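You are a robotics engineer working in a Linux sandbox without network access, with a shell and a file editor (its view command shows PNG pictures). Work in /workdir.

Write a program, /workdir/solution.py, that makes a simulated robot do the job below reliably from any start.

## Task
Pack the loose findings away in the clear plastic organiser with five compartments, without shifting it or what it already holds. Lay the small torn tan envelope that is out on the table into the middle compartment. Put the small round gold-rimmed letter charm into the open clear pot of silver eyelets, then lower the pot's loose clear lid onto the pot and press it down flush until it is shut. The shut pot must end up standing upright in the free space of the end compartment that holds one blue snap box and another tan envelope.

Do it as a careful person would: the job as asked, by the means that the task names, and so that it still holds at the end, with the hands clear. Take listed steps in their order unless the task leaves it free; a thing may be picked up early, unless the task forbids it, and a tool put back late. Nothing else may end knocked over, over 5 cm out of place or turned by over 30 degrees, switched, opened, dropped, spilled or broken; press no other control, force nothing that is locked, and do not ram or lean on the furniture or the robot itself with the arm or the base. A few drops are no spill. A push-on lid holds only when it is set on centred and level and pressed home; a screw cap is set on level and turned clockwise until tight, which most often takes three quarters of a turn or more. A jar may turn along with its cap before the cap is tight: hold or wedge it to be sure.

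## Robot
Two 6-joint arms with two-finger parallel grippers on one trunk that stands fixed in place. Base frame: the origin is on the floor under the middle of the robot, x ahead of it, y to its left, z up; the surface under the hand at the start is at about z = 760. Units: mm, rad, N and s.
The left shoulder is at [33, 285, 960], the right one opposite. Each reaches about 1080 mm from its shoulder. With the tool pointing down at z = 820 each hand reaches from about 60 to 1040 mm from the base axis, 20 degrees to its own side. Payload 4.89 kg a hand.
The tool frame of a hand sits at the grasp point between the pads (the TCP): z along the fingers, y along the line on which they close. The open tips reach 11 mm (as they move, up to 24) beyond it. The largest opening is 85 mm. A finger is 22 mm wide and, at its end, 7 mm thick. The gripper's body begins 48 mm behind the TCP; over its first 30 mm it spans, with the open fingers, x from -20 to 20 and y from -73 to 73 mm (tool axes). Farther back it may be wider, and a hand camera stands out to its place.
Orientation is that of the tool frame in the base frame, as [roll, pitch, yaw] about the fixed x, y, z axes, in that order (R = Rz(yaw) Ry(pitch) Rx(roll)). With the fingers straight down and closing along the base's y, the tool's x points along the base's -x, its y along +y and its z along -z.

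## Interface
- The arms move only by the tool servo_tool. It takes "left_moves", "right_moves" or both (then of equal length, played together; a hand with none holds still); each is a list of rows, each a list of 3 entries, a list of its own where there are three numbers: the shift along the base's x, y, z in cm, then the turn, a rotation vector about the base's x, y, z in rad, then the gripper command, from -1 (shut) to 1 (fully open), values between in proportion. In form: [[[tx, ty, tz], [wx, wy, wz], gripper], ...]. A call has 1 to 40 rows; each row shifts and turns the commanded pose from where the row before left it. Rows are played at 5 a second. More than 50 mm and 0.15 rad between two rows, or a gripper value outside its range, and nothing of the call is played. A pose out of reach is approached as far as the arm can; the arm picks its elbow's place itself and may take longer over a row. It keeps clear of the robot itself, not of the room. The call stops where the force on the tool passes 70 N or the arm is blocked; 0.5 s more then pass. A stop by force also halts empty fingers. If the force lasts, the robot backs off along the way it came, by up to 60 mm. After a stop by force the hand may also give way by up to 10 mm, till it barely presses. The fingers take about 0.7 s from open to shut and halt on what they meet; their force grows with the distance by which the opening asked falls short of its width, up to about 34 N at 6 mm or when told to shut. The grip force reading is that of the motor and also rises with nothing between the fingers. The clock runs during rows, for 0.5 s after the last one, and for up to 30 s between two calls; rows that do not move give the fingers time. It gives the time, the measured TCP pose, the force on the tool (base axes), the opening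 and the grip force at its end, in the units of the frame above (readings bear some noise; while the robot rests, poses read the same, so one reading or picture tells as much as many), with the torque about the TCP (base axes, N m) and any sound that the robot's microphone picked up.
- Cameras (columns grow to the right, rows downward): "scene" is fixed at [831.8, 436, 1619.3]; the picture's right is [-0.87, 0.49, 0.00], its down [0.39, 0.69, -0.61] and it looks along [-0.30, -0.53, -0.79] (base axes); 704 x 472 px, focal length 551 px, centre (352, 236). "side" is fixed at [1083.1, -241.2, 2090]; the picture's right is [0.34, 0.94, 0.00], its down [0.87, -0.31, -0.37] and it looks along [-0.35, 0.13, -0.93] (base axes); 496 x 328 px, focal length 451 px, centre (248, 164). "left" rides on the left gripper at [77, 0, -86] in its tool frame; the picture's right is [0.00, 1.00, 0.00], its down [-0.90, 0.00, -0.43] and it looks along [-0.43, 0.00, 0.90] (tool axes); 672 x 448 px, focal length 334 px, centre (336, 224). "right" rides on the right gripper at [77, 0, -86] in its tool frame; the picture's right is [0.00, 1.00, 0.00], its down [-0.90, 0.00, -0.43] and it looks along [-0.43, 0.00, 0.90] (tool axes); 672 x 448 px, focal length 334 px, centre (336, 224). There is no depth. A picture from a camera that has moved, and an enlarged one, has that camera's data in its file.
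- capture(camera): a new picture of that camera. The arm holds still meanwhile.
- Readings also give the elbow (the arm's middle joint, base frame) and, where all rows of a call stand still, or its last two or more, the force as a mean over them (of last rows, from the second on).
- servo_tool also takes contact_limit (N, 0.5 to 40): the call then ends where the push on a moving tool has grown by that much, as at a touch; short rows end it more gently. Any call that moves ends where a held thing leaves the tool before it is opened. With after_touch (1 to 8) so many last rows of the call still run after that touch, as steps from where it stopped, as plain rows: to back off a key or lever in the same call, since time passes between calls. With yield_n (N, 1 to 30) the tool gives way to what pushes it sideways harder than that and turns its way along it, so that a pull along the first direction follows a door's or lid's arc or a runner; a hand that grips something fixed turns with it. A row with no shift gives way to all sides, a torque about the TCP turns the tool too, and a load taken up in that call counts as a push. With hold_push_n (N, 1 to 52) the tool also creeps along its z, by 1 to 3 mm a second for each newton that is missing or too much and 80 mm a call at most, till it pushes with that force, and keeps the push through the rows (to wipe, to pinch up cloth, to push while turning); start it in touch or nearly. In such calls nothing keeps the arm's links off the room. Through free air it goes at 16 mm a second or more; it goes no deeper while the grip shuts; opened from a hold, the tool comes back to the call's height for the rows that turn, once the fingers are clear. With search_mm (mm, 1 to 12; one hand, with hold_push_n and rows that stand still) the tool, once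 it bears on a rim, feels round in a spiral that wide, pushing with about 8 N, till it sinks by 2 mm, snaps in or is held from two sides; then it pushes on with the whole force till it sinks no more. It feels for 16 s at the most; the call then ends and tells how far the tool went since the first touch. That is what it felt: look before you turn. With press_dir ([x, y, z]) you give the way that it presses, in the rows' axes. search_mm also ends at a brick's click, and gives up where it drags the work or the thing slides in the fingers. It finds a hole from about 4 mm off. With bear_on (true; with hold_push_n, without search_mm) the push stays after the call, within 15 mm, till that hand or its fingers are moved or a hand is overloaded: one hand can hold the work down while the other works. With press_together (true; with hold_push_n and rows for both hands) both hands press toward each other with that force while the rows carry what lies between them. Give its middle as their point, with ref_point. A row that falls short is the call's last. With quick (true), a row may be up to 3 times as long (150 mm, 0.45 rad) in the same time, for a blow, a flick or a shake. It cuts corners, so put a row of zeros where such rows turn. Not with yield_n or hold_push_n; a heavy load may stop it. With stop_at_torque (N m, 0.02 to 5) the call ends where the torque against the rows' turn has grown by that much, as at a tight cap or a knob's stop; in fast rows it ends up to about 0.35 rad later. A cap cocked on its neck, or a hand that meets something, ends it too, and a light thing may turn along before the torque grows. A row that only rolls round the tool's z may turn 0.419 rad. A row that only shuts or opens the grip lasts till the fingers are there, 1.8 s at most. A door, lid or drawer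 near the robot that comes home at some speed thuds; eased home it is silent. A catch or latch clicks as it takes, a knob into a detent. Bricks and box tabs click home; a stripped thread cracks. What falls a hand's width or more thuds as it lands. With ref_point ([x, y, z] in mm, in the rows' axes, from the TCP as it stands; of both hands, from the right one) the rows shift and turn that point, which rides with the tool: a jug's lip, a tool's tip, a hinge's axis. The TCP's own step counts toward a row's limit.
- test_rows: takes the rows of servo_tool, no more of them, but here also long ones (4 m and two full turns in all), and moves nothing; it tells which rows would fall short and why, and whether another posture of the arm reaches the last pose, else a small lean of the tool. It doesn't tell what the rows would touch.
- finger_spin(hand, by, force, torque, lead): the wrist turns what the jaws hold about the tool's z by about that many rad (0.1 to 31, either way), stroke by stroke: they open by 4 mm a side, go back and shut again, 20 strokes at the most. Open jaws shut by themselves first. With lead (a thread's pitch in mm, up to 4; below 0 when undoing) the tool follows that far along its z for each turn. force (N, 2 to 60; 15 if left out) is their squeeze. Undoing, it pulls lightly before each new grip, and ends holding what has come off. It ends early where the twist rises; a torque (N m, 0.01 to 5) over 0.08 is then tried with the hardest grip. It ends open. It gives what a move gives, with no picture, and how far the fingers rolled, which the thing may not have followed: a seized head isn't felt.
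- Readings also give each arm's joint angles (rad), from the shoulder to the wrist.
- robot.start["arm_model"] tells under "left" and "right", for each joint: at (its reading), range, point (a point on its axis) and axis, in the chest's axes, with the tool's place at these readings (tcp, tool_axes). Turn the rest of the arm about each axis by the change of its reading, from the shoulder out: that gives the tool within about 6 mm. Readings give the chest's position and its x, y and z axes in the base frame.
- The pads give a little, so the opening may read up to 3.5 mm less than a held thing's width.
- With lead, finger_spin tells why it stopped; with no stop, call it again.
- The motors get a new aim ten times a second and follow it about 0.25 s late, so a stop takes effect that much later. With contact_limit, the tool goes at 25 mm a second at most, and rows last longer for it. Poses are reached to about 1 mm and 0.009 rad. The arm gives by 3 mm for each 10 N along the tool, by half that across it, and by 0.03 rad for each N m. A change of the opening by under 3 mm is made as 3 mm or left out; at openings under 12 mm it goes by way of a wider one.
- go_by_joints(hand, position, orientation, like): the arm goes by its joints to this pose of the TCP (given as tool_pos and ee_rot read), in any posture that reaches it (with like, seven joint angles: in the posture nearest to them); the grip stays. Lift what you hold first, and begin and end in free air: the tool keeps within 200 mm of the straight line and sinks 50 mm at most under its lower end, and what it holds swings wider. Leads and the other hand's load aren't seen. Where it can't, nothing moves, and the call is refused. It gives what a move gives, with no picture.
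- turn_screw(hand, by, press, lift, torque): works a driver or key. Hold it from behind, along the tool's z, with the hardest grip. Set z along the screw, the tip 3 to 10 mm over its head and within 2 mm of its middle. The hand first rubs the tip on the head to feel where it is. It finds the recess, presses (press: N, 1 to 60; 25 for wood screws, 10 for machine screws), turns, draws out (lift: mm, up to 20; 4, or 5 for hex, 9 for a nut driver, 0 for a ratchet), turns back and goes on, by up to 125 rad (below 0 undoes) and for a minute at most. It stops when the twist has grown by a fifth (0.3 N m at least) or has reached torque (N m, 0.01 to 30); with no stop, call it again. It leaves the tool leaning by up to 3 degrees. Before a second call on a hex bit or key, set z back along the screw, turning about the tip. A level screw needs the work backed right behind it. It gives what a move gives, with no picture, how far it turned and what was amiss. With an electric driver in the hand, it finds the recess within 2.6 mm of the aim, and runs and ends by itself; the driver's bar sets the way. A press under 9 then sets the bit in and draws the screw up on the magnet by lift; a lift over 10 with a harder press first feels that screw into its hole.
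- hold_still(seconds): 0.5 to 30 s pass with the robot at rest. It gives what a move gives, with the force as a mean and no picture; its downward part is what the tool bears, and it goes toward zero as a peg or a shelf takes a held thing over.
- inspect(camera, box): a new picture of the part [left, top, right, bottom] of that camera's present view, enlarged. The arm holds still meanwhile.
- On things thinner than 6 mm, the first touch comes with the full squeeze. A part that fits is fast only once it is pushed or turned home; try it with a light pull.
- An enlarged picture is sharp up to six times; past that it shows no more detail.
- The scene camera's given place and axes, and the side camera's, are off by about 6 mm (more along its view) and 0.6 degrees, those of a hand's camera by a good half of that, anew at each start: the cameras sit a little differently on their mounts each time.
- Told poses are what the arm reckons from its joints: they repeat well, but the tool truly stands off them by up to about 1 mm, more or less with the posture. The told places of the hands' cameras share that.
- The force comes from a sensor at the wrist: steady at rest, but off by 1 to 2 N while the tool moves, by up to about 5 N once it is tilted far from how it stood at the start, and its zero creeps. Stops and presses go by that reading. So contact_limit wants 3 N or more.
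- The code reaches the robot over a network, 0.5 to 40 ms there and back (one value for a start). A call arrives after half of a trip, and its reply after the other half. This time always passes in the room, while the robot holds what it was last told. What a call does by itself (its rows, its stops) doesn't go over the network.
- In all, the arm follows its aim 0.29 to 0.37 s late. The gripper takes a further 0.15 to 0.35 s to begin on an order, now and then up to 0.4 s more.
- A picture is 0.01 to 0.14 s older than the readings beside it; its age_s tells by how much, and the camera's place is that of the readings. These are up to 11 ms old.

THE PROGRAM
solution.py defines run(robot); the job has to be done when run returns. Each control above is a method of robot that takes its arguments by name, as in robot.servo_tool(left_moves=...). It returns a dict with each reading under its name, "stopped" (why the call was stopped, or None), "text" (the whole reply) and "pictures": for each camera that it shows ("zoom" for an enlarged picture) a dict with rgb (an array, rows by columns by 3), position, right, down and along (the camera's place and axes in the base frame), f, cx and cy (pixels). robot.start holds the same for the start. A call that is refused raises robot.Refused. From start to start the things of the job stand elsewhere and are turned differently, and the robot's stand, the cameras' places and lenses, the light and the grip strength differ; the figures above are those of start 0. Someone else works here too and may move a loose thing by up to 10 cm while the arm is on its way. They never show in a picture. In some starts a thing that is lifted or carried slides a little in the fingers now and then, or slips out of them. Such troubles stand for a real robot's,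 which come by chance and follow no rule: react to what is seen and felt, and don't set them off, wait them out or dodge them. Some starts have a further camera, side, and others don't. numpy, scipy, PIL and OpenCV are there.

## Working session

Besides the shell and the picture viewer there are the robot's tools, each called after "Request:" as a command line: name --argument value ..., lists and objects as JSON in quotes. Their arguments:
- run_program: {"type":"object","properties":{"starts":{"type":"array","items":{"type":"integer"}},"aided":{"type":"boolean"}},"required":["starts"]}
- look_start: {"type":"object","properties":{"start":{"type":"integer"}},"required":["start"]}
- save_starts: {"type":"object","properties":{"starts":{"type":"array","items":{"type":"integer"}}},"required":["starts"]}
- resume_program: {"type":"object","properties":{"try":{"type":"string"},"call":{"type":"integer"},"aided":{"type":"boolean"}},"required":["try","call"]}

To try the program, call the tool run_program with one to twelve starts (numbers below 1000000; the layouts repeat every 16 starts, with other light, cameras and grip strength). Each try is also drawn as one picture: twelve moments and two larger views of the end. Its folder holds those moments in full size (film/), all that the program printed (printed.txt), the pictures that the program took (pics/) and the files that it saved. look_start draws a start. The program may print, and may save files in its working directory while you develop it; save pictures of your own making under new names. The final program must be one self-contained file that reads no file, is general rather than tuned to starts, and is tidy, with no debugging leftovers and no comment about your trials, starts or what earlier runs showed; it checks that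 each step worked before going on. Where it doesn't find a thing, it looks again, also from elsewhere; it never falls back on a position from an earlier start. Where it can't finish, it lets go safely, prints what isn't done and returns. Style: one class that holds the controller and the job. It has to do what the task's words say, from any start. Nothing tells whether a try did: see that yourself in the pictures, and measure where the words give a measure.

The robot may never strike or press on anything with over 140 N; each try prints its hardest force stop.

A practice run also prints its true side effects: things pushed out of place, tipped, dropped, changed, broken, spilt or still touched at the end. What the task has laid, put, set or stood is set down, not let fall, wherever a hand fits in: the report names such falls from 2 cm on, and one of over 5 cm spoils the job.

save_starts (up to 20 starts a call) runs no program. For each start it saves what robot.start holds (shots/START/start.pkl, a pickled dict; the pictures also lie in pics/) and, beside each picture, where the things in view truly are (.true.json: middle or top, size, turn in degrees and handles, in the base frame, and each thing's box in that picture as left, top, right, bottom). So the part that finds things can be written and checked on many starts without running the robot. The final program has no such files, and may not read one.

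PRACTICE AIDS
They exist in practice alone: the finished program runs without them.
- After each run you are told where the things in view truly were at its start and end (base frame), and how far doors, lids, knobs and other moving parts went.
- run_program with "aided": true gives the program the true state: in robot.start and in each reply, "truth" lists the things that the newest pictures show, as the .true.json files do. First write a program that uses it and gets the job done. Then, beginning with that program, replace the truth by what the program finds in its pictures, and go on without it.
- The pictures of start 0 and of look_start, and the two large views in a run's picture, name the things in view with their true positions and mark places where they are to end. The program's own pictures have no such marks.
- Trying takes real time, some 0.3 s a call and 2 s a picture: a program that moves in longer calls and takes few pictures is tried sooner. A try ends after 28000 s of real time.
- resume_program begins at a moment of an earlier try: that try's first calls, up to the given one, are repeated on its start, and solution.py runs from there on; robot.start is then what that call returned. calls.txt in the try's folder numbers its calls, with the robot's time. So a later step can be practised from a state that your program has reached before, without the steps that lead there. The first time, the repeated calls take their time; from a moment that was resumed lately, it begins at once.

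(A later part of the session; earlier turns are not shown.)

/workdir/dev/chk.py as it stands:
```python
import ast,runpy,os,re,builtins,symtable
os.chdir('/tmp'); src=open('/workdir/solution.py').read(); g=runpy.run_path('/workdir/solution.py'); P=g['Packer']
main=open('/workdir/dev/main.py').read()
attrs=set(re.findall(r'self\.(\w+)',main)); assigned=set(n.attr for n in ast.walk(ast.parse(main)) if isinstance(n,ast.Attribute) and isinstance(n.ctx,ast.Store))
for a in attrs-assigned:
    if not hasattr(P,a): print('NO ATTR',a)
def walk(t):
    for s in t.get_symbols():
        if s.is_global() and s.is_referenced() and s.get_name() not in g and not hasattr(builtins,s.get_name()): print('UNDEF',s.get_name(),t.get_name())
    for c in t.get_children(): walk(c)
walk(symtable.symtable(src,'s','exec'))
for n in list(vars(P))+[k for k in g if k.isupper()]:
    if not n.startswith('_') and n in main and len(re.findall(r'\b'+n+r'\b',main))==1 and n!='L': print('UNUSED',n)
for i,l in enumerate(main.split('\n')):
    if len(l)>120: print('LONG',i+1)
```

Request:
run_program --starts '[150,151,154,156,132,124]' --aided true

```text
start 150: the program ran to its end; ended at 307 s after 177 calls; force stops 0; side effects: none; picture: runs/067_start150/film.png
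truly, at the start (base frame, mm): torn envelope middle [511.0, -13.0, 765.0], turned 55.0 degrees; organiser third bay top [798.0, 49.0, 762.0], turned -90.0 degrees; letter charm middle [540.0, -158.0, 761.0], turned -100.0 degrees; eyelet pot middle [508.0, -216.0, 773.0], turned 123.0 degrees; organiser fifth bay top [798.0, -59.0, 762.0], turned -90.0 degrees; setting mat middle [780.0, -285.0, 761.0], turned -89.0 degrees; green button middle [749.0, 182.0, 774.0], turned -70.0 degrees; gem jar lid middle [729.0, 103.0, 782.0], turned -90.0 degrees; maroon button middle [760.0, 181.0, 774.0], turned -70.0 degrees; cream button middle [761.0, 162.0, 774.0], turned -70.0 degrees; purple gem jar middle [742.0, 103.0, 782.0], turned -90.0 degrees; brad box middle [749.0, 162.0, 767.0], turned -90.0 degrees; black button middle [771.0, 181.0, 773.0], turned -70.0 degrees; topaz gem jar middle [762.0, 103.0, 782.0], turned -90.0 degrees; amber gem jar middle [782.0, 103.0, 782.0], turned -90.0 degrees; eyelet dish middle [800.0, -480.0, 772.0], turned -90.0 degrees
truly, at the end (base frame, mm): torn envelope middle [783.0, 51.0, 769.0], turned 104.0 degrees; organiser third bay top [798.0, 49.0, 762.0], turned -90.0 degrees; letter charm middle [742.0, -62.0, 776.0], turned -98.0 degrees; eyelet pot middle [746.0, -59.0, 775.0], turned 120.0 degrees; organiser fifth bay top [798.0, -59.0, 762.0], turned -90.0 degrees
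truly, parts that move: yellow setter grip slides from 0 (shut) to 40 (open) mm: -0 at the start, -0 to -0 on the way, -0 at the end; organiser lid turns from 0 (shut) to 144 (open) degrees: 144.1 at the start, 144.1 to 144.2 on the way, 144.2 at the end; red setter grip slides from 0 (shut) to 40 (open) mm: -0 at the start, -0 to -0 on the way, -0 at the end; teal setter grip slides from 0 (shut) to 40 (open) mm: -0 at the start, -0 to -0 on the way, -0 at the end
lay the envelope into the middle compartment: the envelope slipped out of the fingers
All is packed.

start 151: the program ran to its end; ended at 356 s after 216 calls; force stops 0; side effects: none; picture: runs/067_start151/film.png
truly, at the start (base frame, mm): torn envelope middle [661.0, 336.0, 765.0], turned -26.0 degrees; organiser third bay top [798.0, 99.0, 762.0], turned -90.0 degrees; letter charm middle [639.0, -279.0, 761.0], turned -29.0 degrees; eyelet pot middle [452.0, 35.0, 773.0], turned -31.0 degrees; organiser fifth bay top [798.0, -9.0, 762.0], turned -90.0 degrees; gem jar lid middle [729.0, 153.0, 782.0], turned -90.0 degrees; eyelet pot lid middle [603.0, 20.0, 762.0], turned -90.0 degrees; purple gem jar middle [742.0, 153.0, 782.0], turned -90.0 degrees; maroon button middle [760.0, 231.0, 774.0], turned -70.0 degrees; brad box middle [750.0, 212.0, 767.0], turned -90.0 degrees; cream button middle [761.0, 212.0, 774.0], turned -70.0 degrees; setting mat middle [780.0, -235.0, 761.0], turned -89.0 degrees; topaz gem jar middle [762.0, 153.0, 782.0], turned -90.0 degrees; black button middle [771.0, 231.0, 773.0], turned -70.0 degrees; amber gem jar middle [782.0, 153.0, 782.0], turned -90.0 degrees; ribbon slide middle [757.0, 98.0, 763.0], turned -90.0 degrees
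truly, at the end (base frame, mm): torn envelope middle [786.0, 98.0, 769.0], turned -89.0 degrees; organiser third bay top [798.0, 99.0, 762.0], turned -90.0 degrees; letter charm middle [741.0, -8.0, 777.0], turned 4.0 degrees; eyelet pot middle [746.0, -10.0, 775.0], turned -30.0 degrees; organiser fifth bay top [798.0, -9.0, 762.0], turned -90.0 degrees
truly, parts that move: yellow setter grip slides from 0 (shut) to 40 (open) mm: -0 at the start, -0 to -0 on the way, -0 at the end; teal setter grip slides from 0 (shut) to 40 (open) mm: -0 at the start, -0 to -0 on the way, -0 at the end; red setter grip slides from 0 (shut) to 40 (open) mm: -0 at the start, -0 to -0 on the way, -0 at the end; organiser lid turns from 0 (shut) to 144 (open) degrees: 144.1 at the start, 144.1 to 144.1 on the way, 144.1 at the end; press lever turns from -48 (shut) to 1 (open) degrees: -48 at the start, -48 to -48 on the way, -48 at the end
lay the envelope into the middle compartment: the envelope slipped out of the fingers
put the charm into the pot: the charm slipped out of the fingers
All is packed.

start 154: the program ran to its end; ended at 331 s after 185 calls; force stops 0; side effects: none; picture: runs/067_start154/film.png
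truly, at the start (base frame, mm): torn envelope middle [600.0, 350.0, 765.0], turned -121.0 degrees; organiser third bay top [848.0, 99.0, 762.0], turned -90.0 degrees; letter charm middle [815.0, -83.0, 761.0], turned -112.0 degrees; eyelet pot middle [589.0, -313.0, 773.0], turned -18.0 degrees; organiser fifth bay top [848.0, -9.0, 762.0], turned -90.0 degrees; gem jar lid middle [779.0, 153.0, 782.0], turned -90.0 degrees; brass button middle [786.0, 225.0, 774.0], turned -70.0 degrees; navy button middle [787.0, 211.0, 774.0], turned -70.0 degrees; eyelet pot lid middle [653.0, 20.0, 762.0], turned -90.0 degrees; purple gem jar middle [792.0, 153.0, 782.0], turned -90.0 degrees; green button middle [799.0, 232.0, 774.0], turned -70.0 degrees; brad box middle [800.0, 212.0, 767.0], turned -90.0 degrees; maroon button middle [810.0, 231.0, 774.0], turned -70.0 degrees; cream button middle [811.0, 212.0, 774.0], turned -70.0 degrees; topaz gem jar middle [812.0, 153.0, 782.0], turned -90.0 degrees; black button middle [821.0, 231.0, 773.0], turned -70.0 degrees
truly, at the end (base frame, mm): torn envelope middle [836.0, 99.0, 769.0], turned -89.0 degrees; organiser third bay top [848.0, 99.0, 762.0], turned -90.0 degrees; letter charm middle [793.0, -8.0, 776.0], turned -104.0 degrees; eyelet pot middle [796.0, -8.0, 775.0], turned -18.0 degrees; organiser fifth bay top [848.0, -9.0, 762.0], turned -90.0 degrees
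truly, parts that move: teal setter grip slides from 0 (shut) to 40 (open) mm: -0 at the start, -0 to -0 on the way, -0 at the end; yellow setter grip slides from 0 (shut) to 40 (open) mm: -0 at the start, -0 to -0 on the way, -0 at the end; organiser lid turns from 0 (shut) to 144 (open) degrees: 144.1 at the start, 144.1 to 144.1 on the way, 144.1 at the end; bead scale tare button slides from 0 (shut) to 2 (open) mm: -0 at the start, -0 to -0 on the way, -0 at the end
All is packed.

start 156: the program ran to its end; ended at 342 s after 202 calls; force stops 0; side effects: none; picture: runs/067_start156/film.png
truly, at the start (base frame, mm): torn envelope middle [570.0, 227.0, 765.0], turned -16.0 degrees; organiser third bay top [798.0, 99.0, 762.0], turned -90.0 degrees; letter charm middle [545.0, 11.0, 761.0], turned 77.0 degrees; eyelet pot middle [506.0, 113.0, 773.0], turned -39.0 degrees; organiser fifth bay top [798.0, -9.0, 762.0], turned -90.0 degrees; brass button middle [736.0, 225.0, 774.0], turned -70.0 degrees; green button middle [749.0, 232.0, 774.0], turned -70.0 degrees; maroon button middle [760.0, 232.0, 774.0], turned -70.0 degrees; black button middle [771.0, 232.0, 773.0], turned -70.0 degrees; cream button middle [761.0, 212.0, 774.0], turned -70.0 degrees; brad box middle [749.0, 212.0, 767.0], turned -90.0 degrees; gem jar lid middle [729.0, 153.0, 782.0], turned -90.0 degrees; purple gem jar middle [742.0, 153.0, 782.0], turned -90.0 degrees; topaz gem jar middle [762.0, 153.0, 782.0], turned -90.0 degrees; press lever middle [851.0, 590.0, 902.0], turned to -48.0 degrees (shut -48.0, open 1.0); amber gem jar middle [782.0, 153.0, 782.0], turned -90.0 degrees
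truly, at the end (base frame, mm): torn envelope middle [785.0, 95.0, 769.0], turned -89.0 degrees; organiser third bay top [798.0, 99.0, 762.0], turned -90.0 degrees; letter charm middle [741.0, -8.0, 776.0], turned 88.0 degrees; eyelet pot middle [746.0, -10.0, 775.0], turned -41.0 degrees; organiser fifth bay top [798.0, -9.0, 762.0], turned -90.0 degrees
truly, parts that move: press lever turns from -48 (shut) to 1 (open) degrees: -48 at the start, -48 to -48 on the way, -48 at the end; yellow setter grip slides from 0 (shut) to 40 (open) mm: -0 at the start, -0 to -0 on the way, -0 at the end; teal setter grip slides from 0 (shut) to 40 (open) mm: -0 at the start, -0 to -0 on the way, -0 at the end; red setter grip slides from 0 (shut) to 40 (open) mm: -0 at the start, -0 to -0 on the way, -0 at the end; organiser lid turns from 0 (shut) to 144 (open) degrees: 144.1 at the start, 144.1 to 144.1 on the way, 144.1 at the end
lay the envelope into the middle compartment: the envelope slipped out of the fingers
All is packed.

start 132: the program ran to its end; ended at 330 s after 194 calls; force stops 0; side effects: none; picture: runs/067_start132/film.png
truly, at the start (base frame, mm): torn envelope middle [543.0, 198.0, 765.0], turned -150.0 degrees; organiser third bay top [748.0, 99.0, 762.0], turned -90.0 degrees; letter charm middle [610.0, -116.0, 761.0], turned 41.0 degrees; eyelet pot middle [535.0, -336.0, 773.0], turned 47.0 degrees; organiser fifth bay top [748.0, -9.0, 762.0], turned -90.0 degrees; gem jar lid middle [679.0, 153.0, 782.0], turned -90.0 degrees; purple gem jar middle [692.0, 153.0, 782.0], turned -90.0 degrees; navy button middle [687.0, 211.0, 774.0], turned -70.0 degrees; brass button middle [686.0, 225.0, 774.0], turned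 -70.0 degrees; topaz gem jar middle [712.0, 153.0, 782.0], turned -90.0 degrees; eyelet pot lid middle [553.0, 20.0, 762.0], turned -90.0 degrees; brad box middle [700.0, 212.0, 767.0], turned -90.0 degrees; cream button middle [711.0, 212.0, 774.0], turned -70.0 degrees; maroon button middle [710.0, 231.0, 774.0], turned -70.0 degrees; amber gem jar middle [732.0, 153.0, 782.0], turned -90.0 degrees; black button middle [721.0, 231.0, 773.0], turned -70.0 degrees
truly, at the end (base frame, mm): torn envelope middle [736.0, 98.0, 769.0], turned -89.0 degrees; organiser third bay top [748.0, 99.0, 762.0], turned -90.0 degrees; letter charm middle [695.0, -13.0, 776.0], turned 64.0 degrees; eyelet pot middle [696.0, -11.0, 775.0], turned 45.0 degrees; organiser fifth bay top [748.0, -9.0, 762.0], turned -90.0 degrees
truly, parts that move: yellow setter grip slides from 0 (shut) to 40 (open) mm: -0 at the start, -0 to -0 on the way, -0 at the end; organiser lid turns from 0 (shut) to 144 (open) degrees: 144.1 at the start, 144.1 to 144.2 on the way, 144.2 at the end; red setter grip slides from 0 (shut) to 40 (open) mm: -0 at the start, -0 to -0 on the way, -0 at the end; teal setter grip slides from 0 (shut) to 40 (open) mm: -0 at the start, -0 to -0 on the way, -0 at the end; bead scale tare button slides from 0 (shut) to 2 (open) mm: -0 at the start, -0 to -0 on the way, -0 at the end
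lay the envelope into the middle compartment: the fingers missed the envelope
All is packed.

start 124: the program ran to its end; ended at 325 s after 193 calls; force stops 0; side effects: none; picture: runs/067_start124/film.png
truly, at the start (base frame, mm): torn envelope middle [570.0, 227.0, 765.0], turned -16.0 degrees; organiser third bay top [798.0, 99.0, 762.0], turned -90.0 degrees; letter charm middle [545.0, 11.0, 761.0], turned 77.0 degrees; eyelet pot middle [506.0, 113.0, 773.0], turned -39.0 degrees; organiser fifth bay top [798.0, -9.0, 762.0], turned -90.0 degrees; eyelet pot lid middle [603.0, 20.0, 762.0], turned -90.0 degrees; setting mat middle [780.0, -235.0, 761.0], turned -89.0 degrees; pewter flower snap box middle [805.0, -12.0, 773.0], turned -90.0 degrees; gold star snap box middle [757.0, 45.0, 773.0], turned -91.0 degrees; brass button middle [736.0, 225.0, 774.0], turned -70.0 degrees; maroon button middle [760.0, 231.0, 774.0], turned -70.0 degrees; gem jar lid middle [729.0, 153.0, 782.0], turned -90.0 degrees; brad box middle [750.0, 212.0, 767.0], turned -90.0 degrees; cream button middle [761.0, 212.0, 774.0], turned -70.0 degrees; black button middle [771.0, 231.0, 773.0], turned -70.0 degrees; moonstone envelope middle [849.0, -11.0, 777.0], turned -90.0 degrees
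truly, at the end (base frame, mm): torn envelope middle [786.0, 97.0, 769.0], turned -88.0 degrees; organiser third bay top [798.0, 99.0, 762.0], turned -90.0 degrees; letter charm middle [741.0, -7.0, 776.0], turned 96.0 degrees; eyelet pot middle [745.0, -8.0, 775.0], turned -25.0 degrees; organiser fifth bay top [798.0, -9.0, 762.0], turned -90.0 degrees
truly, parts that move: yellow setter grip slides from 0 (shut) to 40 (open) mm: -0 at the start, -0 to -0 on the way, -0 at the end; teal setter grip slides from 0 (shut) to 40 (open) mm: -0 at the start, -0 to -0 on the way, -0 at the end; red setter grip slides from 0 (shut) to 40 (open) mm: -0 at the start, -0 to -0 on the way, -0 at the end; organiser lid turns from 0 (shut) to 144 (open) degrees: 144.1 at the start, 144.1 to 144.1 on the way, 144.1 at the end
lay the envelope into the middle compartment: the envelope slipped out of the fingers
put the charm into the pot: the charm slipped out of the fingers
All is packed.
```

```bash
cd /workdir && for d in runs/067_*; do echo "== $d"; grep -a -E "COLLAR|^END|heard: snap|left the" $d/log.txt | cut -c1-170; grep -a "fit_rings" $d/log.txt | grep -a "789.00\] 3 2" | tr -d '[]()' | awk '{printf "over %.1f %.1f %s | ", $9-$3, $10-$4, $NF}'; grep -a -E "shift \[0.000 0.000 -5|shift [58] " $d/log.txt | cut -c1-90; done
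```

```text
== runs/067_start124
96s TEXT [608.40 156.30] 769.88 stopped in row 7 (left hand): the held thing left the tool; the commanded pose is now the measured one
207s TEXT [505.60 112.20] 797.71 stopped in row 6 (right hand): the held thing left the tool; the commanded pose is now the measured one
270s TEXT [509.30 112.00] 787.66 heard: snap
COLLAR [0.62 0.53 0.24 0.041]
END envelope [-12, 106, 7] t0; charm [-57, 2, 14] t4; pot [-53, 1, 13] t0; lid [-50, 0, 26] t0
over 0.4 -0.6 0.78 | 246s shift 5 -> False [499.40 113.90] 787.36 w 48.00 20.00 F 0.20 
251s shift 8 -> True [509.90 111.30] 784.86 w 48.00 20.60 F 2.00 
== runs/067_start132
259s TEXT [538.80 -335.60] 786.52 heard: snap
COLLAR [0.13 0.42 0.67 0.72]
END envelope [-12, 107, 7] t0; charm [-53, -4, 14] t7; pot [-52, -2, 13] t0; lid [-49, -2, 27] t0
over 0.4 -0.1 0.56 | over 0.1 -0.1 0.80 | 252s shift 5 -> False [528.20 -335.60] 788.06 w 48.00 19.50 F 0.00 
256s shift 8 -> True [538.80 -335.60] 785.16 w 48.00 19.30 F 0.50 
== runs/067_start150
104s TEXT [783.90 48.20] 780.08 stopped in row 7 (left hand): the held thing left the tool; the commanded pose is now the measured one
252s TEXT [512.50 -217.10] 787.56 heard: snap
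COLLAR [0.65 0.55 0.22 0.014]
END envelope [-15, 110, 7] t0; charm [-56, -3, 14] t8; pot [-52, 0, 13] t0; lid [-50, 0, 26] t0
over 0.6 -0.3 0.60 | over 0.2 -0.1 0.85 | 229s shift 5 -> False [499.70 -216.80] 787.36 w 48.00 18.80 F 0.90 
233s shift 8 -> True [510.80 -216.50] 784.86 w 48.00 19.50 F 1.10 
== runs/067_start151
97s TEXT [646.60 176.50] 769.56 stopped in row 7 (left hand): the held thing left the tool; the commanded pose is now the measured one
212s TEXT [484.20 -15.10] 797.61 stopped in row 3 (right hand): the held thing left the tool; the commanded pose is now the measured one
300s TEXT [458.20 37.40] 788.16 heard: snap
COLLAR [0.66 0.53 0.13 -0.072]
END envelope [-12, 107, 7] t0; charm [-57, 1, 15] t5; pot [-52, -1, 13] t0; lid [-49, -1, 26] t0
over -0.4 0.1 0.62 | over -0.1 0.0 0.79 | 277s shift 5 -> False [446.80 36.20] 788.37 w 48.10 20.20 F 0.20 
281s shift 8 -> True [457.80 36.20] 785.37 w 48.10 20.00 F 1.00 
== runs/067_start154
252s TEXT [592.80 -312.30] 786.21 heard: snap
COLLAR [0.14 0.47 0.69 0.71]
END envelope [-12, 108, 7] t0; charm [-55, 1, 14] t5; pot [-52, 1, 13] t0; lid [-49, 1, 27] t0
over 0.3 0.5 0.51 | over 0.5 -0.3 0.82 | 244s shift 5 -> False [581.70 -312.60] 788.16 w 48.00 20.10 F 0.80 
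248s shift 8 -> True [592.80 -312.30] 784.86 w 48.00 20.50 F 1.00 
== runs/067_start156
145s TEXT [595.00 178.10] 769.98 stopped in row 5 (left hand): the held thing left the tool; the commanded pose is now the measured one
287s TEXT [511.10 111.70] 788.06 heard: snap
COLLAR [0.61 0.50 0.19 -0.020]
END envelope [-13, 104, 7] t0; charm [-57, 1, 14] t1; pot [-52, -1, 13] t0; lid [-50, -1, 26] t0
over -0.1 -0.4 0.61 | over -0.2 0.2 0.74 | 263s shift 5 -> False [499.90 112.20] 788.66 w 48.00 20.40 F -0.20 
268s shift 8 -> True [510.50 112.40] 784.96 w 48.00 21.40 F 0.00 
```

```bash
cd /workdir && wc -l dev/main.py && cat dev/mk.sh && ls runs | tail -15
```

```text
1032 dev/main.py
#!/bin/bash
cd /workdir; cat dev/main.py $(for f in "$@"; do echo dev/$f; done) > solution.py; python3 dev/chk.py
060_start155
060_start156
060_start157
061_start151
062_start151
063_start151
064_start156
065_start154
066_start154
067_start124
067_start132
067_start150
067_start151
067_start154
067_start156
```

```bash
cd /workdir && sed -n 1,420p dev/main.py
```

```text
"""Packs the loose findings into the clear organiser.

The hand cameras find everything. Each is first calibrated on the printed top of the snap box
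in the end compartment. Units are mm, rad and N; a "place" is [x, y, heading] in the base frame.
"""
import itertools
import math
from collections import namedtuple

import cv2
import numpy as np
from scipy import ndimage
from scipy.optimize import least_squares, minimize
from scipy.spatial import KDTree
from scipy.spatial.transform import Rotation

SIDE = {'left': 1, 'right': -1}
REACH = 870.0                 # from an arm's first axis, with the tool pointing down
HIGH_REACH = 775.0            # the same with the hand high up
SPAN = 895.0                  # the fingertips keep within this of a point on that axis, 60 under the table
MAX_YAW = 2.0
TRIES = 12                    # of a step
SEARCHES = 3                  # of the whole table, for a thing that is not found
REST = (np.zeros(3), np.zeros(3))

TABLE = 760.0
SKIM = TABLE + 10             # underside of a load over the bare table
CARRY = TABLE + 38            # and over the pot and other small things
CLEAR = TABLE + 85            # empty fingertips: above all that is near
HIGH = TABLE + 380            # and above all that is on the table

# The organiser's frame has its origin on the snap box in the end compartment, where the white
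# line of its print meets its front edge; x runs along the compartment, y toward the others.
BOX_TOP = TABLE + 23.4
WALL_TOP = TABLE + 52.4
FLOOR = TABLE + 2
FRONT_WALL = -48.4            # inner face
FORECOURT = -131.0            # where a load is looked over before it goes in
END_BAY = -8.6
MIDDLE_BAY = np.array([14.5, 100.0])
BAY_WIDTH = 52.5
WALL_MARGIN = 3.0             # that the hand keeps from the walls
FOOTPRINT = np.array([[-51.0, -39.0], [260.0, 239.0]])   # with the open lid behind it
OPEN_LID = np.array([[160.0, -39.0], [260.0, 239.0]])    # its part that stands up in the hand's way
PRINT = (('navy', 1, 52, -35, -1), ('red', 1, 52, 1, 12), ('tan', 62, 95, -30, 8),
         ('bare', -35, -14, -30, 10), ('navy', -40, 5, 25, 55), ('navy', 30, 85, 25, 55),
         ('red', -40, 85, 57, 68), ('tan', -28, -2, 28, 52))

POT_RIM, POT_RADIUS = 26.7, 22.5
SHUT_HEIGHT, LID_HEIGHT, LID_RADIUS = 29.0, 5.0, 24.0
LID_TILT = 0.2                # as it is hooked over the rim
POT_TILT = 0.06               # as it is let into its space, its foot away from the snap box
# Bright edges of the clear lid and pot: radius, and height from the top of the shut lid.
LID_RINGS = ((19.15, -0.2), (20.97, -0.2), (23.5, -0.7), (23.6, -5.0))
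COLLAR_RING = ((22.6, -7.2),)
TAB_OUTLINE = np.array([(20.5, -16), (27.1, -12.5), (28.8, -1.9), (29.4, 7.2), (21, 13.4)])
ENVELOPE_ROLL = 0.035         # of the hand: the finger at its thin end is lower than the one at its flap
ENVELOPE_OUTLINE = np.array([(-23.3, 23), (-8, 23.3), (-7, 11.6), (23.6, 13.4), (23.9, -16.3),
                             (-7, -15), (-7, -18), (-24.2, -23)])

# seen_at: height of its look from above; likeness: least score of a candidate.
Look = namedtuple('Look', 'seen_at likeness')
THINGS = {'envelope': Look(5, 0.35), 'charm': Look(3, 0.06), 'lid': Look(3, 0.2), 'pot': Look(11, 0.25)}

# The jaws before the grip, on the thing (within slack) and as asked; how far it hangs below the fingertips.
Grip = namedtuple('Grip', 'kind opening width slack squeeze hang')
ENVELOPE_ENDS = Grip('envelope', 60, 46.5, 2, 44, 0)
ENVELOPE_SIDES = Grip('envelope', 44, 29, 2.5, 26, 0)
FINGERTIPS = Grip('envelope', 0, 0, 0, 0, 0)
CHARM_RIM = Grip('charm', 28, 19, 2.5, 15, 0)
LID_RIM = Grip('lid', 58, 48, 2.5, 44, 0)
LID_ON_POT = Grip('lid', 72, 48, 2.5, 44, 23)
POT_TOP = Grip('pot', 58, 48, 2.5, 44, 18)
LEAST_GRIP = 2.0              # force of fingers that hold something


class Packer:
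    """The controller and the job. A step that goes wrong raises an error and is tried anew."""

    def __init__(self, robot):
        self.robot = robot
        self.state = robot.start
        self.lens, self.shoulder = {}, {}
        for hand in SIDE:
            position, turn = self.pose(hand)
            pic = self.mounted(robot.start['pictures'][hand], np.zeros(6))
            self.lens[hand] = dict(pic, origin=turn.inv().apply(pic['origin'] - position),
                                   axes=turn.inv().as_matrix() @ pic['axes'])
            axis = np.add(robot.start['arm_model'][hand]['point'][0], robot.start['chest position'])
            self.shoulder[hand] = axis[:2]
        self.opening = {hand: 85.0 for hand in SIDE}
        self.lean = np.zeros(3)   # of the tool from the vertical: a turn about ahead and left
        self.mount = {}           # hand: how its camera sits off the told place
        self.frames = {}          # hand: the organiser's frame as that arm measures it
        self.frame = None
        self.hand = None          # the hand at work
        self.load = None          # its grip on what it holds
        self.refuge = None        # where that can be set down
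        self.felt_table = TABLE   # the table's height as that hand last felt it
        self.places = {}          # thing: where it was last seen
        self.hints = {kind: [] for kind in THINGS}
        self.clutter = None       # points at which the table is not bare
        self.blocked = []         # places at which the fingers did not get down
        self.snapped = False

    # ------------------------------------------------------------------ geometry

    @staticmethod
    def spin(angle):
        return np.array([[math.cos(angle), -math.sin(angle)], [math.sin(angle), math.cos(angle)]])

    @staticmethod
    def wrap(angle, period=2 * math.pi):
        return (angle + period / 2) % period - period / 2

    @staticmethod
    def tip_reach(width):
        """How far the fingertips stand out beyond the TCP at this opening."""
        return math.sqrt(57.5 ** 2 - (width / 2 - 5.5) ** 2) - 33.3

    @staticmethod
    def peak(profile):
        """Fractional index and height of a profile's maximum."""
        i = int(np.clip(np.argmax(profile), 1, len(profile) - 2))
        a, b, c = profile[i - 1:i + 2]
        return i + float(np.clip(0.5 * (a - c) / min(a - 2 * b + c, -1e-9), -1, 1)), b

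    def from_organiser(self, local):
        return self.frame[:2] + np.asarray(local, float) @ self.spin(self.frame[2]).T

    def to_organiser(self, xy):
        return (np.asarray(xy)[..., :2] - self.frame[:2]) @ self.spin(self.frame[2])

    def room(self, xy, part=FOOTPRINT):
        """Distance of points from the organiser."""
        local = self.to_organiser(xy)
        return np.linalg.norm(local - np.clip(local, *part), axis=-1)

    def accessible(self, xy):
        """Whether a hand can come down at these points without touching the organiser."""
        return (self.room(xy) > 5) & (self.room(xy, OPEN_LID) > 75)

    # ------------------------------------------------------------------ motion

    def pose(self, hand=None):
        hand = hand or self.hand
        return (np.array(self.state[hand + '_tool_pos'], float),
                Rotation.from_euler('xyz', self.state[hand + '_ee_rot']))

    def xy(self):
        return self.pose()[0][:2]

    def yaw(self):
        ahead = self.pose()[1].apply([-1, 0, 0])
        return math.atan2(ahead[1], ahead[0])

    def width(self):
        return self.state[self.hand + '_width']

    def gripping(self):
        return self.state[self.hand + '_finger_force'] > LEAST_GRIP

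    def tips(self):
        return self.pose()[0][2] - self.tip_reach(self.width())

    def play(self, rows, **options):
        """Plays rows of [shift, turn]; tells whether a touch ended them."""
        command = float(np.clip(self.opening[self.hand] / 42.5 - 1, -1, 1))
        rows = [[[float(v) / 10 for v in shift], [float(v) for v in turn], command]
                for shift, turn in rows]
        stopped = None
        while rows and not stopped:
            self.state = self.robot.servo_tool(**{self.hand + '_moves': rows[:40]}, **options)
            self.snapped |= 'snap' in self.state['text']
            stopped = self.state['stopped']
            rows = [] if 'out of reach' in self.state['text'] else rows[40:]
        if self.load and (not self.gripping() or 'left the tool' in (stopped or '')):
            kind, self.load = self.load.kind, None
            self.places[kind] = self.xy()
            raise RuntimeError(f'the {kind} slipped out of the fingers')
        if stopped and ('contact_limit' not in options or 'force' not in stopped):
            raise RuntimeError(stopped)
        return bool(stopped)

    def rows_to(self, legs, step):
        """Rows of straight legs (xy, fingertip height, yaw; None stays), the tool pointing down."""
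        turn, rows = self.pose()[1], []
        here = np.r_[self.xy(), self.tips(), self.yaw()]
        for xy, tips, yaw in legs:
            there = np.r_[here[:2] if xy is None else xy[:2], here[2] if tips is None else tips,
                          here[3] if yaw is None else yaw]
            way, residual = there - here, (turn * self.downward(here[3]).inv()).as_rotvec()
            count = math.ceil(max(np.linalg.norm(way[:3]) / step, abs(way[3]) / 0.11,
                                  np.linalg.norm(residual) / 0.03, 1))
            for share in np.arange(1, count + 1) / count:
                aim = Rotation.from_rotvec(residual * (1 - share)) * self.downward(here[3] + way[3] * share)
                rows.append((way[:3] / count, (aim * turn.inv()).as_rotvec()))
                turn = aim
            rows.append(REST)
            here = there
        return rows

    def move(self, xy=None, tips=None, yaw=None, step=30, **options):
        return self.play(self.rows_to([(xy, tips, yaw)], step), **options)

    def downward(self, yaw):
        lean = Rotation.from_rotvec(self.lean)
        return Rotation.from_euler('z', yaw) * lean * Rotation.from_euler('y', math.pi)

    def shift(self, by, count=1, **options):
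        rows = [(np.asarray(by, float) / count, np.zeros(3))] * count
        return self.play(rows + [REST], **options)

    def settle(self, xy, slack, heading=0.0):
        """Nudges the hand until it reads within slack (along, across the heading) of xy."""
        for k in range(16):
            miss = (xy - self.xy()) @ self.spin(heading)
            if (abs(miss) <= slack).all():
                return
            dither = 0.4 * np.array([0, (-1) ** (k // 2)]) * (slack[1] > slack[0])
            self.shift([*self.spin(heading) @ (0.6 * miss + dither), 0])

    def jaws(self, opening):
        self.opening[self.hand] = opening
        self.play([REST] * 3)

    def ceiling(self, xy):
        """The greatest height of the fingertips over xy."""
        return TABLE - 60 + math.sqrt(max(SPAN ** 2 - np.sum((xy - self.shoulder[self.hand]) ** 2), 0))

    def travel(self, xy, tips, yaw):
        """Takes the empty hand up, across and down; high up it stops short rather than sinks."""
        if tips == HIGH:
            way = xy[:2] - self.shoulder[self.hand]
            xy = self.shoulder[self.hand] + way * min(HIGH_REACH / np.linalg.norm(way), 1)
        level = max(CLEAR, self.tips(), tips)
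        rise, arrive = (min(level, max(self.ceiling(end[:2]), CLEAR + 20)) for end in (self.xy(), xy))
        legs = [(None, rise, None)] * int(self.tips() < rise - 2) + [(xy, arrive, yaw)]
        self.play(self.rows_to(legs + [(None, tips, None)] * int(tips < arrive - 2), 45))

    def carry(self, xy, yaw, least=SKIM):
        """Takes the load to xy, round the organiser where it can, and as low as the way allows."""
        radius = self.load.width / 2 + 25
        need = np.clip(self.room(self.xy()) - 1, 20, radius)
        low, high = FOOTPRINT[0] - radius - 8, FOOTPRINT[1] + radius + 8
        near, far = self.from_organiser(low), self.from_organiser([low[0], high[1]])
        level, route = WALL_TOP + 11, [xy]
        for corners in ([], [near], [far], [near, far], [far, near]):
            points = [self.xy(), *corners, xy[:2]]
            way = np.vstack([np.linspace(a, b, 60) for a, b in zip(points, points[1:])])
            if self.room(way).min() >= need:
                level, route = max(least, SKIM if self.bare(way, radius - 8) else CARRY), points[1:]
                break
        tips = level + self.load.hang
        legs = [(None, tips, None)] * int(abs(self.tips() - tips) > 2)
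        self.play(self.rows_to(legs + [(point, tips, yaw) for point in route], 30))
        if level == SKIM:
            self.refuge = np.r_[xy[:2], yaw]

    def bare(self, way, margin):
        """Whether nothing stands within the margin of the way."""
        if self.load.kind != 'pot' and 'pot' in self.places:
            if np.linalg.norm(way - self.places['pot'][:2], axis=1).min() < margin + POT_RADIUS:
                return False
        return (KDTree(way).query(self.clutter)[0] < margin).sum() < 40

    def barest(self, xy, distance, clutter):
        """The spot at this distance from xy that is freest of clutter and clear of the organiser."""
        spots = np.array([xy[:2] + self.spin(k * math.pi / 12) @ [distance, 0] for k in range(24)])
        met = (np.linalg.norm(clutter[:, None] - spots, axis=-1) < 52).sum(0)
        return spots[np.argmin(met + 100 * np.maximum(85 - self.room(spots), 0))]

    def use(self, hand):
        """Makes this the hand at work, with the other one out of its way."""
        if hand == self.hand:
            return
        self.hand = next(other for other in SIDE if other != hand)
        self.park()
        self.hand = hand
        self.frame = self.frames.get(hand, self.frame)

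    def park(self):
        rest = np.array([420, 450 * SIDE[self.hand]])
        self.travel(rest, HIGH - 50, 0)
        if np.linalg.norm(self.xy() - rest) > 30:
            raise RuntimeError(f'the {self.hand} hand does not get out of the way')

    def choose_hand(self, usual, *spots):
        """Takes the usual hand, or the other where only that one reaches all spots."""
        far = {hand: max(np.linalg.norm(spot[:2] - self.shoulder[hand]) for spot in spots)
               for hand in SIDE}
        self.use(usual if far[usual] <= REACH else min(far, key=far.get))
        if self.hand not in self.mount:
            self.calibrate()

    # ------------------------------------------------------------------ pictures

    @staticmethod
    def mounted(pic, mount):
        """The picture with its camera's true place and axes."""
        u, _, v = np.linalg.svd(np.stack([pic['right'], pic['down'], pic['along']], axis=1))
        return dict(pic, origin=pic['position'] + u @ v @ mount[:3],
                    axes=u @ v @ Rotation.from_rotvec(mount[3:]).as_matrix())

    @staticmethod
    def project(pic, points):
        seen = (np.asarray(points, float) - pic['origin']) @ pic['axes']
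        return seen[..., :2] / np.maximum(seen[..., 2:], 1) * pic['f'] + [pic['cx'] - 0.5, pic['cy'] - 0.5]

    @staticmethod
    def on_level(pic, pixels, z):
        flat = (pixels - [pic['cx'] - 0.5, pic['cy'] - 0.5]) / pic['f']
        rays = np.c_[flat, np.ones(len(flat))] @ pic['axes'].T
        return (pic['origin'] + rays * (z - pic['origin'][2]) / rays[:, 2:])[:, :2]

    def picture(self, xy, z, half):
        """An enlarged picture, by the hand at work, of a level patch round xy."""
        position, turn = self.pose()
        lens = self.lens[self.hand]
        corners = np.array([[-1, -1], [-1, 1], [1, -1], [1, 1]]) * half @ self.spin(self.yaw()).T + xy[:2]
        pixels = self.project(lens, turn.inv().apply(np.c_[corners, [z] * 4] - position))
        whole = np.array(lens['rgb'].shape[1::-1])
        low, high = np.clip(pixels.min(0), 0, whole), np.clip(pixels.max(0), 0, whole)
        size = whole * np.clip(math.ceil(((high - low) / whole).max() * 56) / 56, 1 / 5.6, 1)
        corner = np.clip((low + high - size) / 2, 0, whole - size).astype(int)
        box = [int(round(v)) for v in (*corner, *(corner + size))]
        pic = self.robot.inspect(camera=self.hand, box=box)['pictures']['zoom']
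        return self.mounted(pic, self.mount.get(self.hand, np.zeros(6)))

    def look_down(self, xy, z, half, yaw, ahead=28, tips=CLEAR):
        """Brings the camera nearly straight above xy and takes its picture."""
        if self.load:
            self.carry(self.lookout(xy, yaw, ahead), yaw, CARRY)
        else:
            self.travel(self.lookout(xy, yaw, ahead), tips, yaw)
        return self.picture(xy, z, half)

    def lookout(self, xy, yaw, ahead=28):
        return xy[:2] + self.spin(yaw) @ [self.lens[self.hand]['origin'][0] - ahead, 0]

    def plan(self, pic, xy, z, half, scale=1.0, yaw=0.0):
        """The picture as a map of level z, rows along the yaw: colours, places, what is in view."""
        along, across = (np.arange(-h, h + 1e-6, 1 / scale) for h in np.broadcast_to(half, 2).round())
        grid = np.stack(np.meshgrid(along, across, indexing='ij'), -1) @ self.spin(yaw).T + xy[:2]
        pixels = self.project(pic, np.dstack([grid, np.full(grid.shape[:2], z)])).astype(np.float32)
        rgb = pic['rgb'].astype(np.float32) + 4
        shrink = pic['f'] / np.linalg.norm(np.r_[xy[:2], z] - pic['origin']) / scale
        if shrink > 1.2:
            rgb = cv2.GaussianBlur(rgb, (0, 0), 0.4 * shrink)
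        colours = cv2.remap(rgb, pixels, None, cv2.INTER_LINEAR, borderMode=cv2.BORDER_REPLICATE)
        in_view = ((pixels >= 0) & (pixels <= np.array(rgb.shape[1::-1]) - 1)).all(-1)
        some = rgb[::4, ::4].reshape(-1, 3)
        tint = np.ptp(some, axis=1) / some.max(1)
        return colours / np.median(some[tint <= np.median(tint)], axis=0), grid, in_view

    # ------------------------------------------------------------------ recognising things

    @staticmethod
    def warmth(colours):
        return (colours[..., 0] - colours[..., 2]) / (colours[..., 0] + colours[..., 2])

    def tan(self, colours):
        red, green, _ = np.moveaxis(colours, -1, 0)
        return np.clip((self.warmth(colours) - 0.12) / 0.15, 0, 1) * (green > 0.5 * red)

    @staticmethod
    def busy(colours):
        """Where a map shows something other than the plain table."""
        grey = np.log(colours.mean(-1))
        return (abs(grey - cv2.GaussianBlur(grey, (0, 0), 2)) > 0.07) | (np.ptp(colours, axis=-1) > 0.2)

    @staticmethod
    def sectors(values, inner, outer, count=8):
        """For every pixel, the means over the sectors of a ring round it."""
        y, x = np.mgrid[-int(outer):int(outer) + 1, -int(outer):int(outer) + 1]
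        ring = (np.hypot(x, y) >= inner) & (np.hypot(x, y) <= outer)
        part = ((np.arctan2(y, x) / (2 * math.pi) + 0.5) * count).astype(int) % count
        kernels = [(ring & (part == k)).astype(np.float32) for k in range(count)]
        return np.stack([cv2.filter2D(values.astype(np.float32), -1, k / k.sum()) for k in kernels])

    def likeness(self, kind, colours):
        """How much the surroundings of each pixel of a map (1 px a mm) look like the thing."""
        sectors = self.sectors
        if kind == 'envelope':            # a tan patch of its size with little tan round it
            tan = self.tan(colours)
            around = np.sort(sectors(tan, 31, 36), axis=0)
            return sectors(tan, 0, 15).min(0) - around[3] - 0.5 * around.mean(0)
        if kind == 'charm':               # a closed golden ring
            warm = np.clip(self.warmth(colours), 0, 0.3)
            ring = np.sort(sectors(warm, 6.5, 9.5) - sectors(warm, 12.5, 16), axis=0)[1]
            return 5 * ring - sectors(warm, 0, 3, 1)[0]
        grey = np.log(colours.mean(-1))
        rough = np.minimum(abs(grey - cv2.GaussianBlur(grey, (0, 0), 2)), 0.15)
        if kind == 'lid':                 # a pale ring with the bare table inside
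            beside = np.maximum(sectors(grey, 9, 16), sectors(grey, 27, 31))
            ring = np.sort(sectors(grey, 19.5, 24) - beside, axis=0)[1]
            return 10 * (ring - sectors(rough, 0, 14, 1)[0])
        tint = np.maximum(np.ptp(colours, axis=-1) / colours.max(-1) - 0.12, 0)
        glitter = np.sort(sectors(rough, 12, 17), axis=0)[:3].mean(0)   # a colourless, glittering disc
        return (15 * (glitter - np.sort(sectors(rough, 27, 33), axis=0)[4])
                - 3 * np.sort(sectors(tint, 0, 18), axis=0)[3])

    def best_spot(self, pic, kind, xy, z, within):
        """Middle and score of what looks most like the thing near xy."""
        colours, grid, _ = self.plan(pic, xy, z, within + 37)
        score = np.where(np.linalg.norm(grid - xy[:2], axis=-1) <= within, self.likeness(kind, colours), -1)
        top = np.unravel_index(np.argmax(score), score.shape)
        weight = np.maximum(score - score[top] + max(0.5 * score[top], 0.01), 0)
        weight *= np.linalg.norm(grid - grid[top], axis=-1) < 22
        return np.tensordot(weight, grid, 2) / weight.sum(), score[top]

    def fit_envelope(self, pic, xy, z):
        """The envelope's place, its heading from flap to body, its face (-1: overturned); the score."""
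        colours, grid, _ = self.plan(pic, xy, z, 56, 2)
        tan, found = self.tan(colours).astype(np.float32), []
        for heading, face in itertools.product(np.radians(np.arange(-180, 180, 2)), (1, -1)):
            outline = (ENVELOPE_OUTLINE * [1, face] @ self.spin(heading).T)[:, ::-1] * 2 + 80
            inside = cv2.fillPoly(np.zeros((161, 161), np.uint8), [np.int32(outline * 16)], 1, shift=4)
            band = cv2.dilate(inside, cv2.getStructuringElement(cv2.MORPH_ELLIPSE, (21, 21))) - inside
            template = np.float32(inside / inside.sum() - band / band.sum())
```

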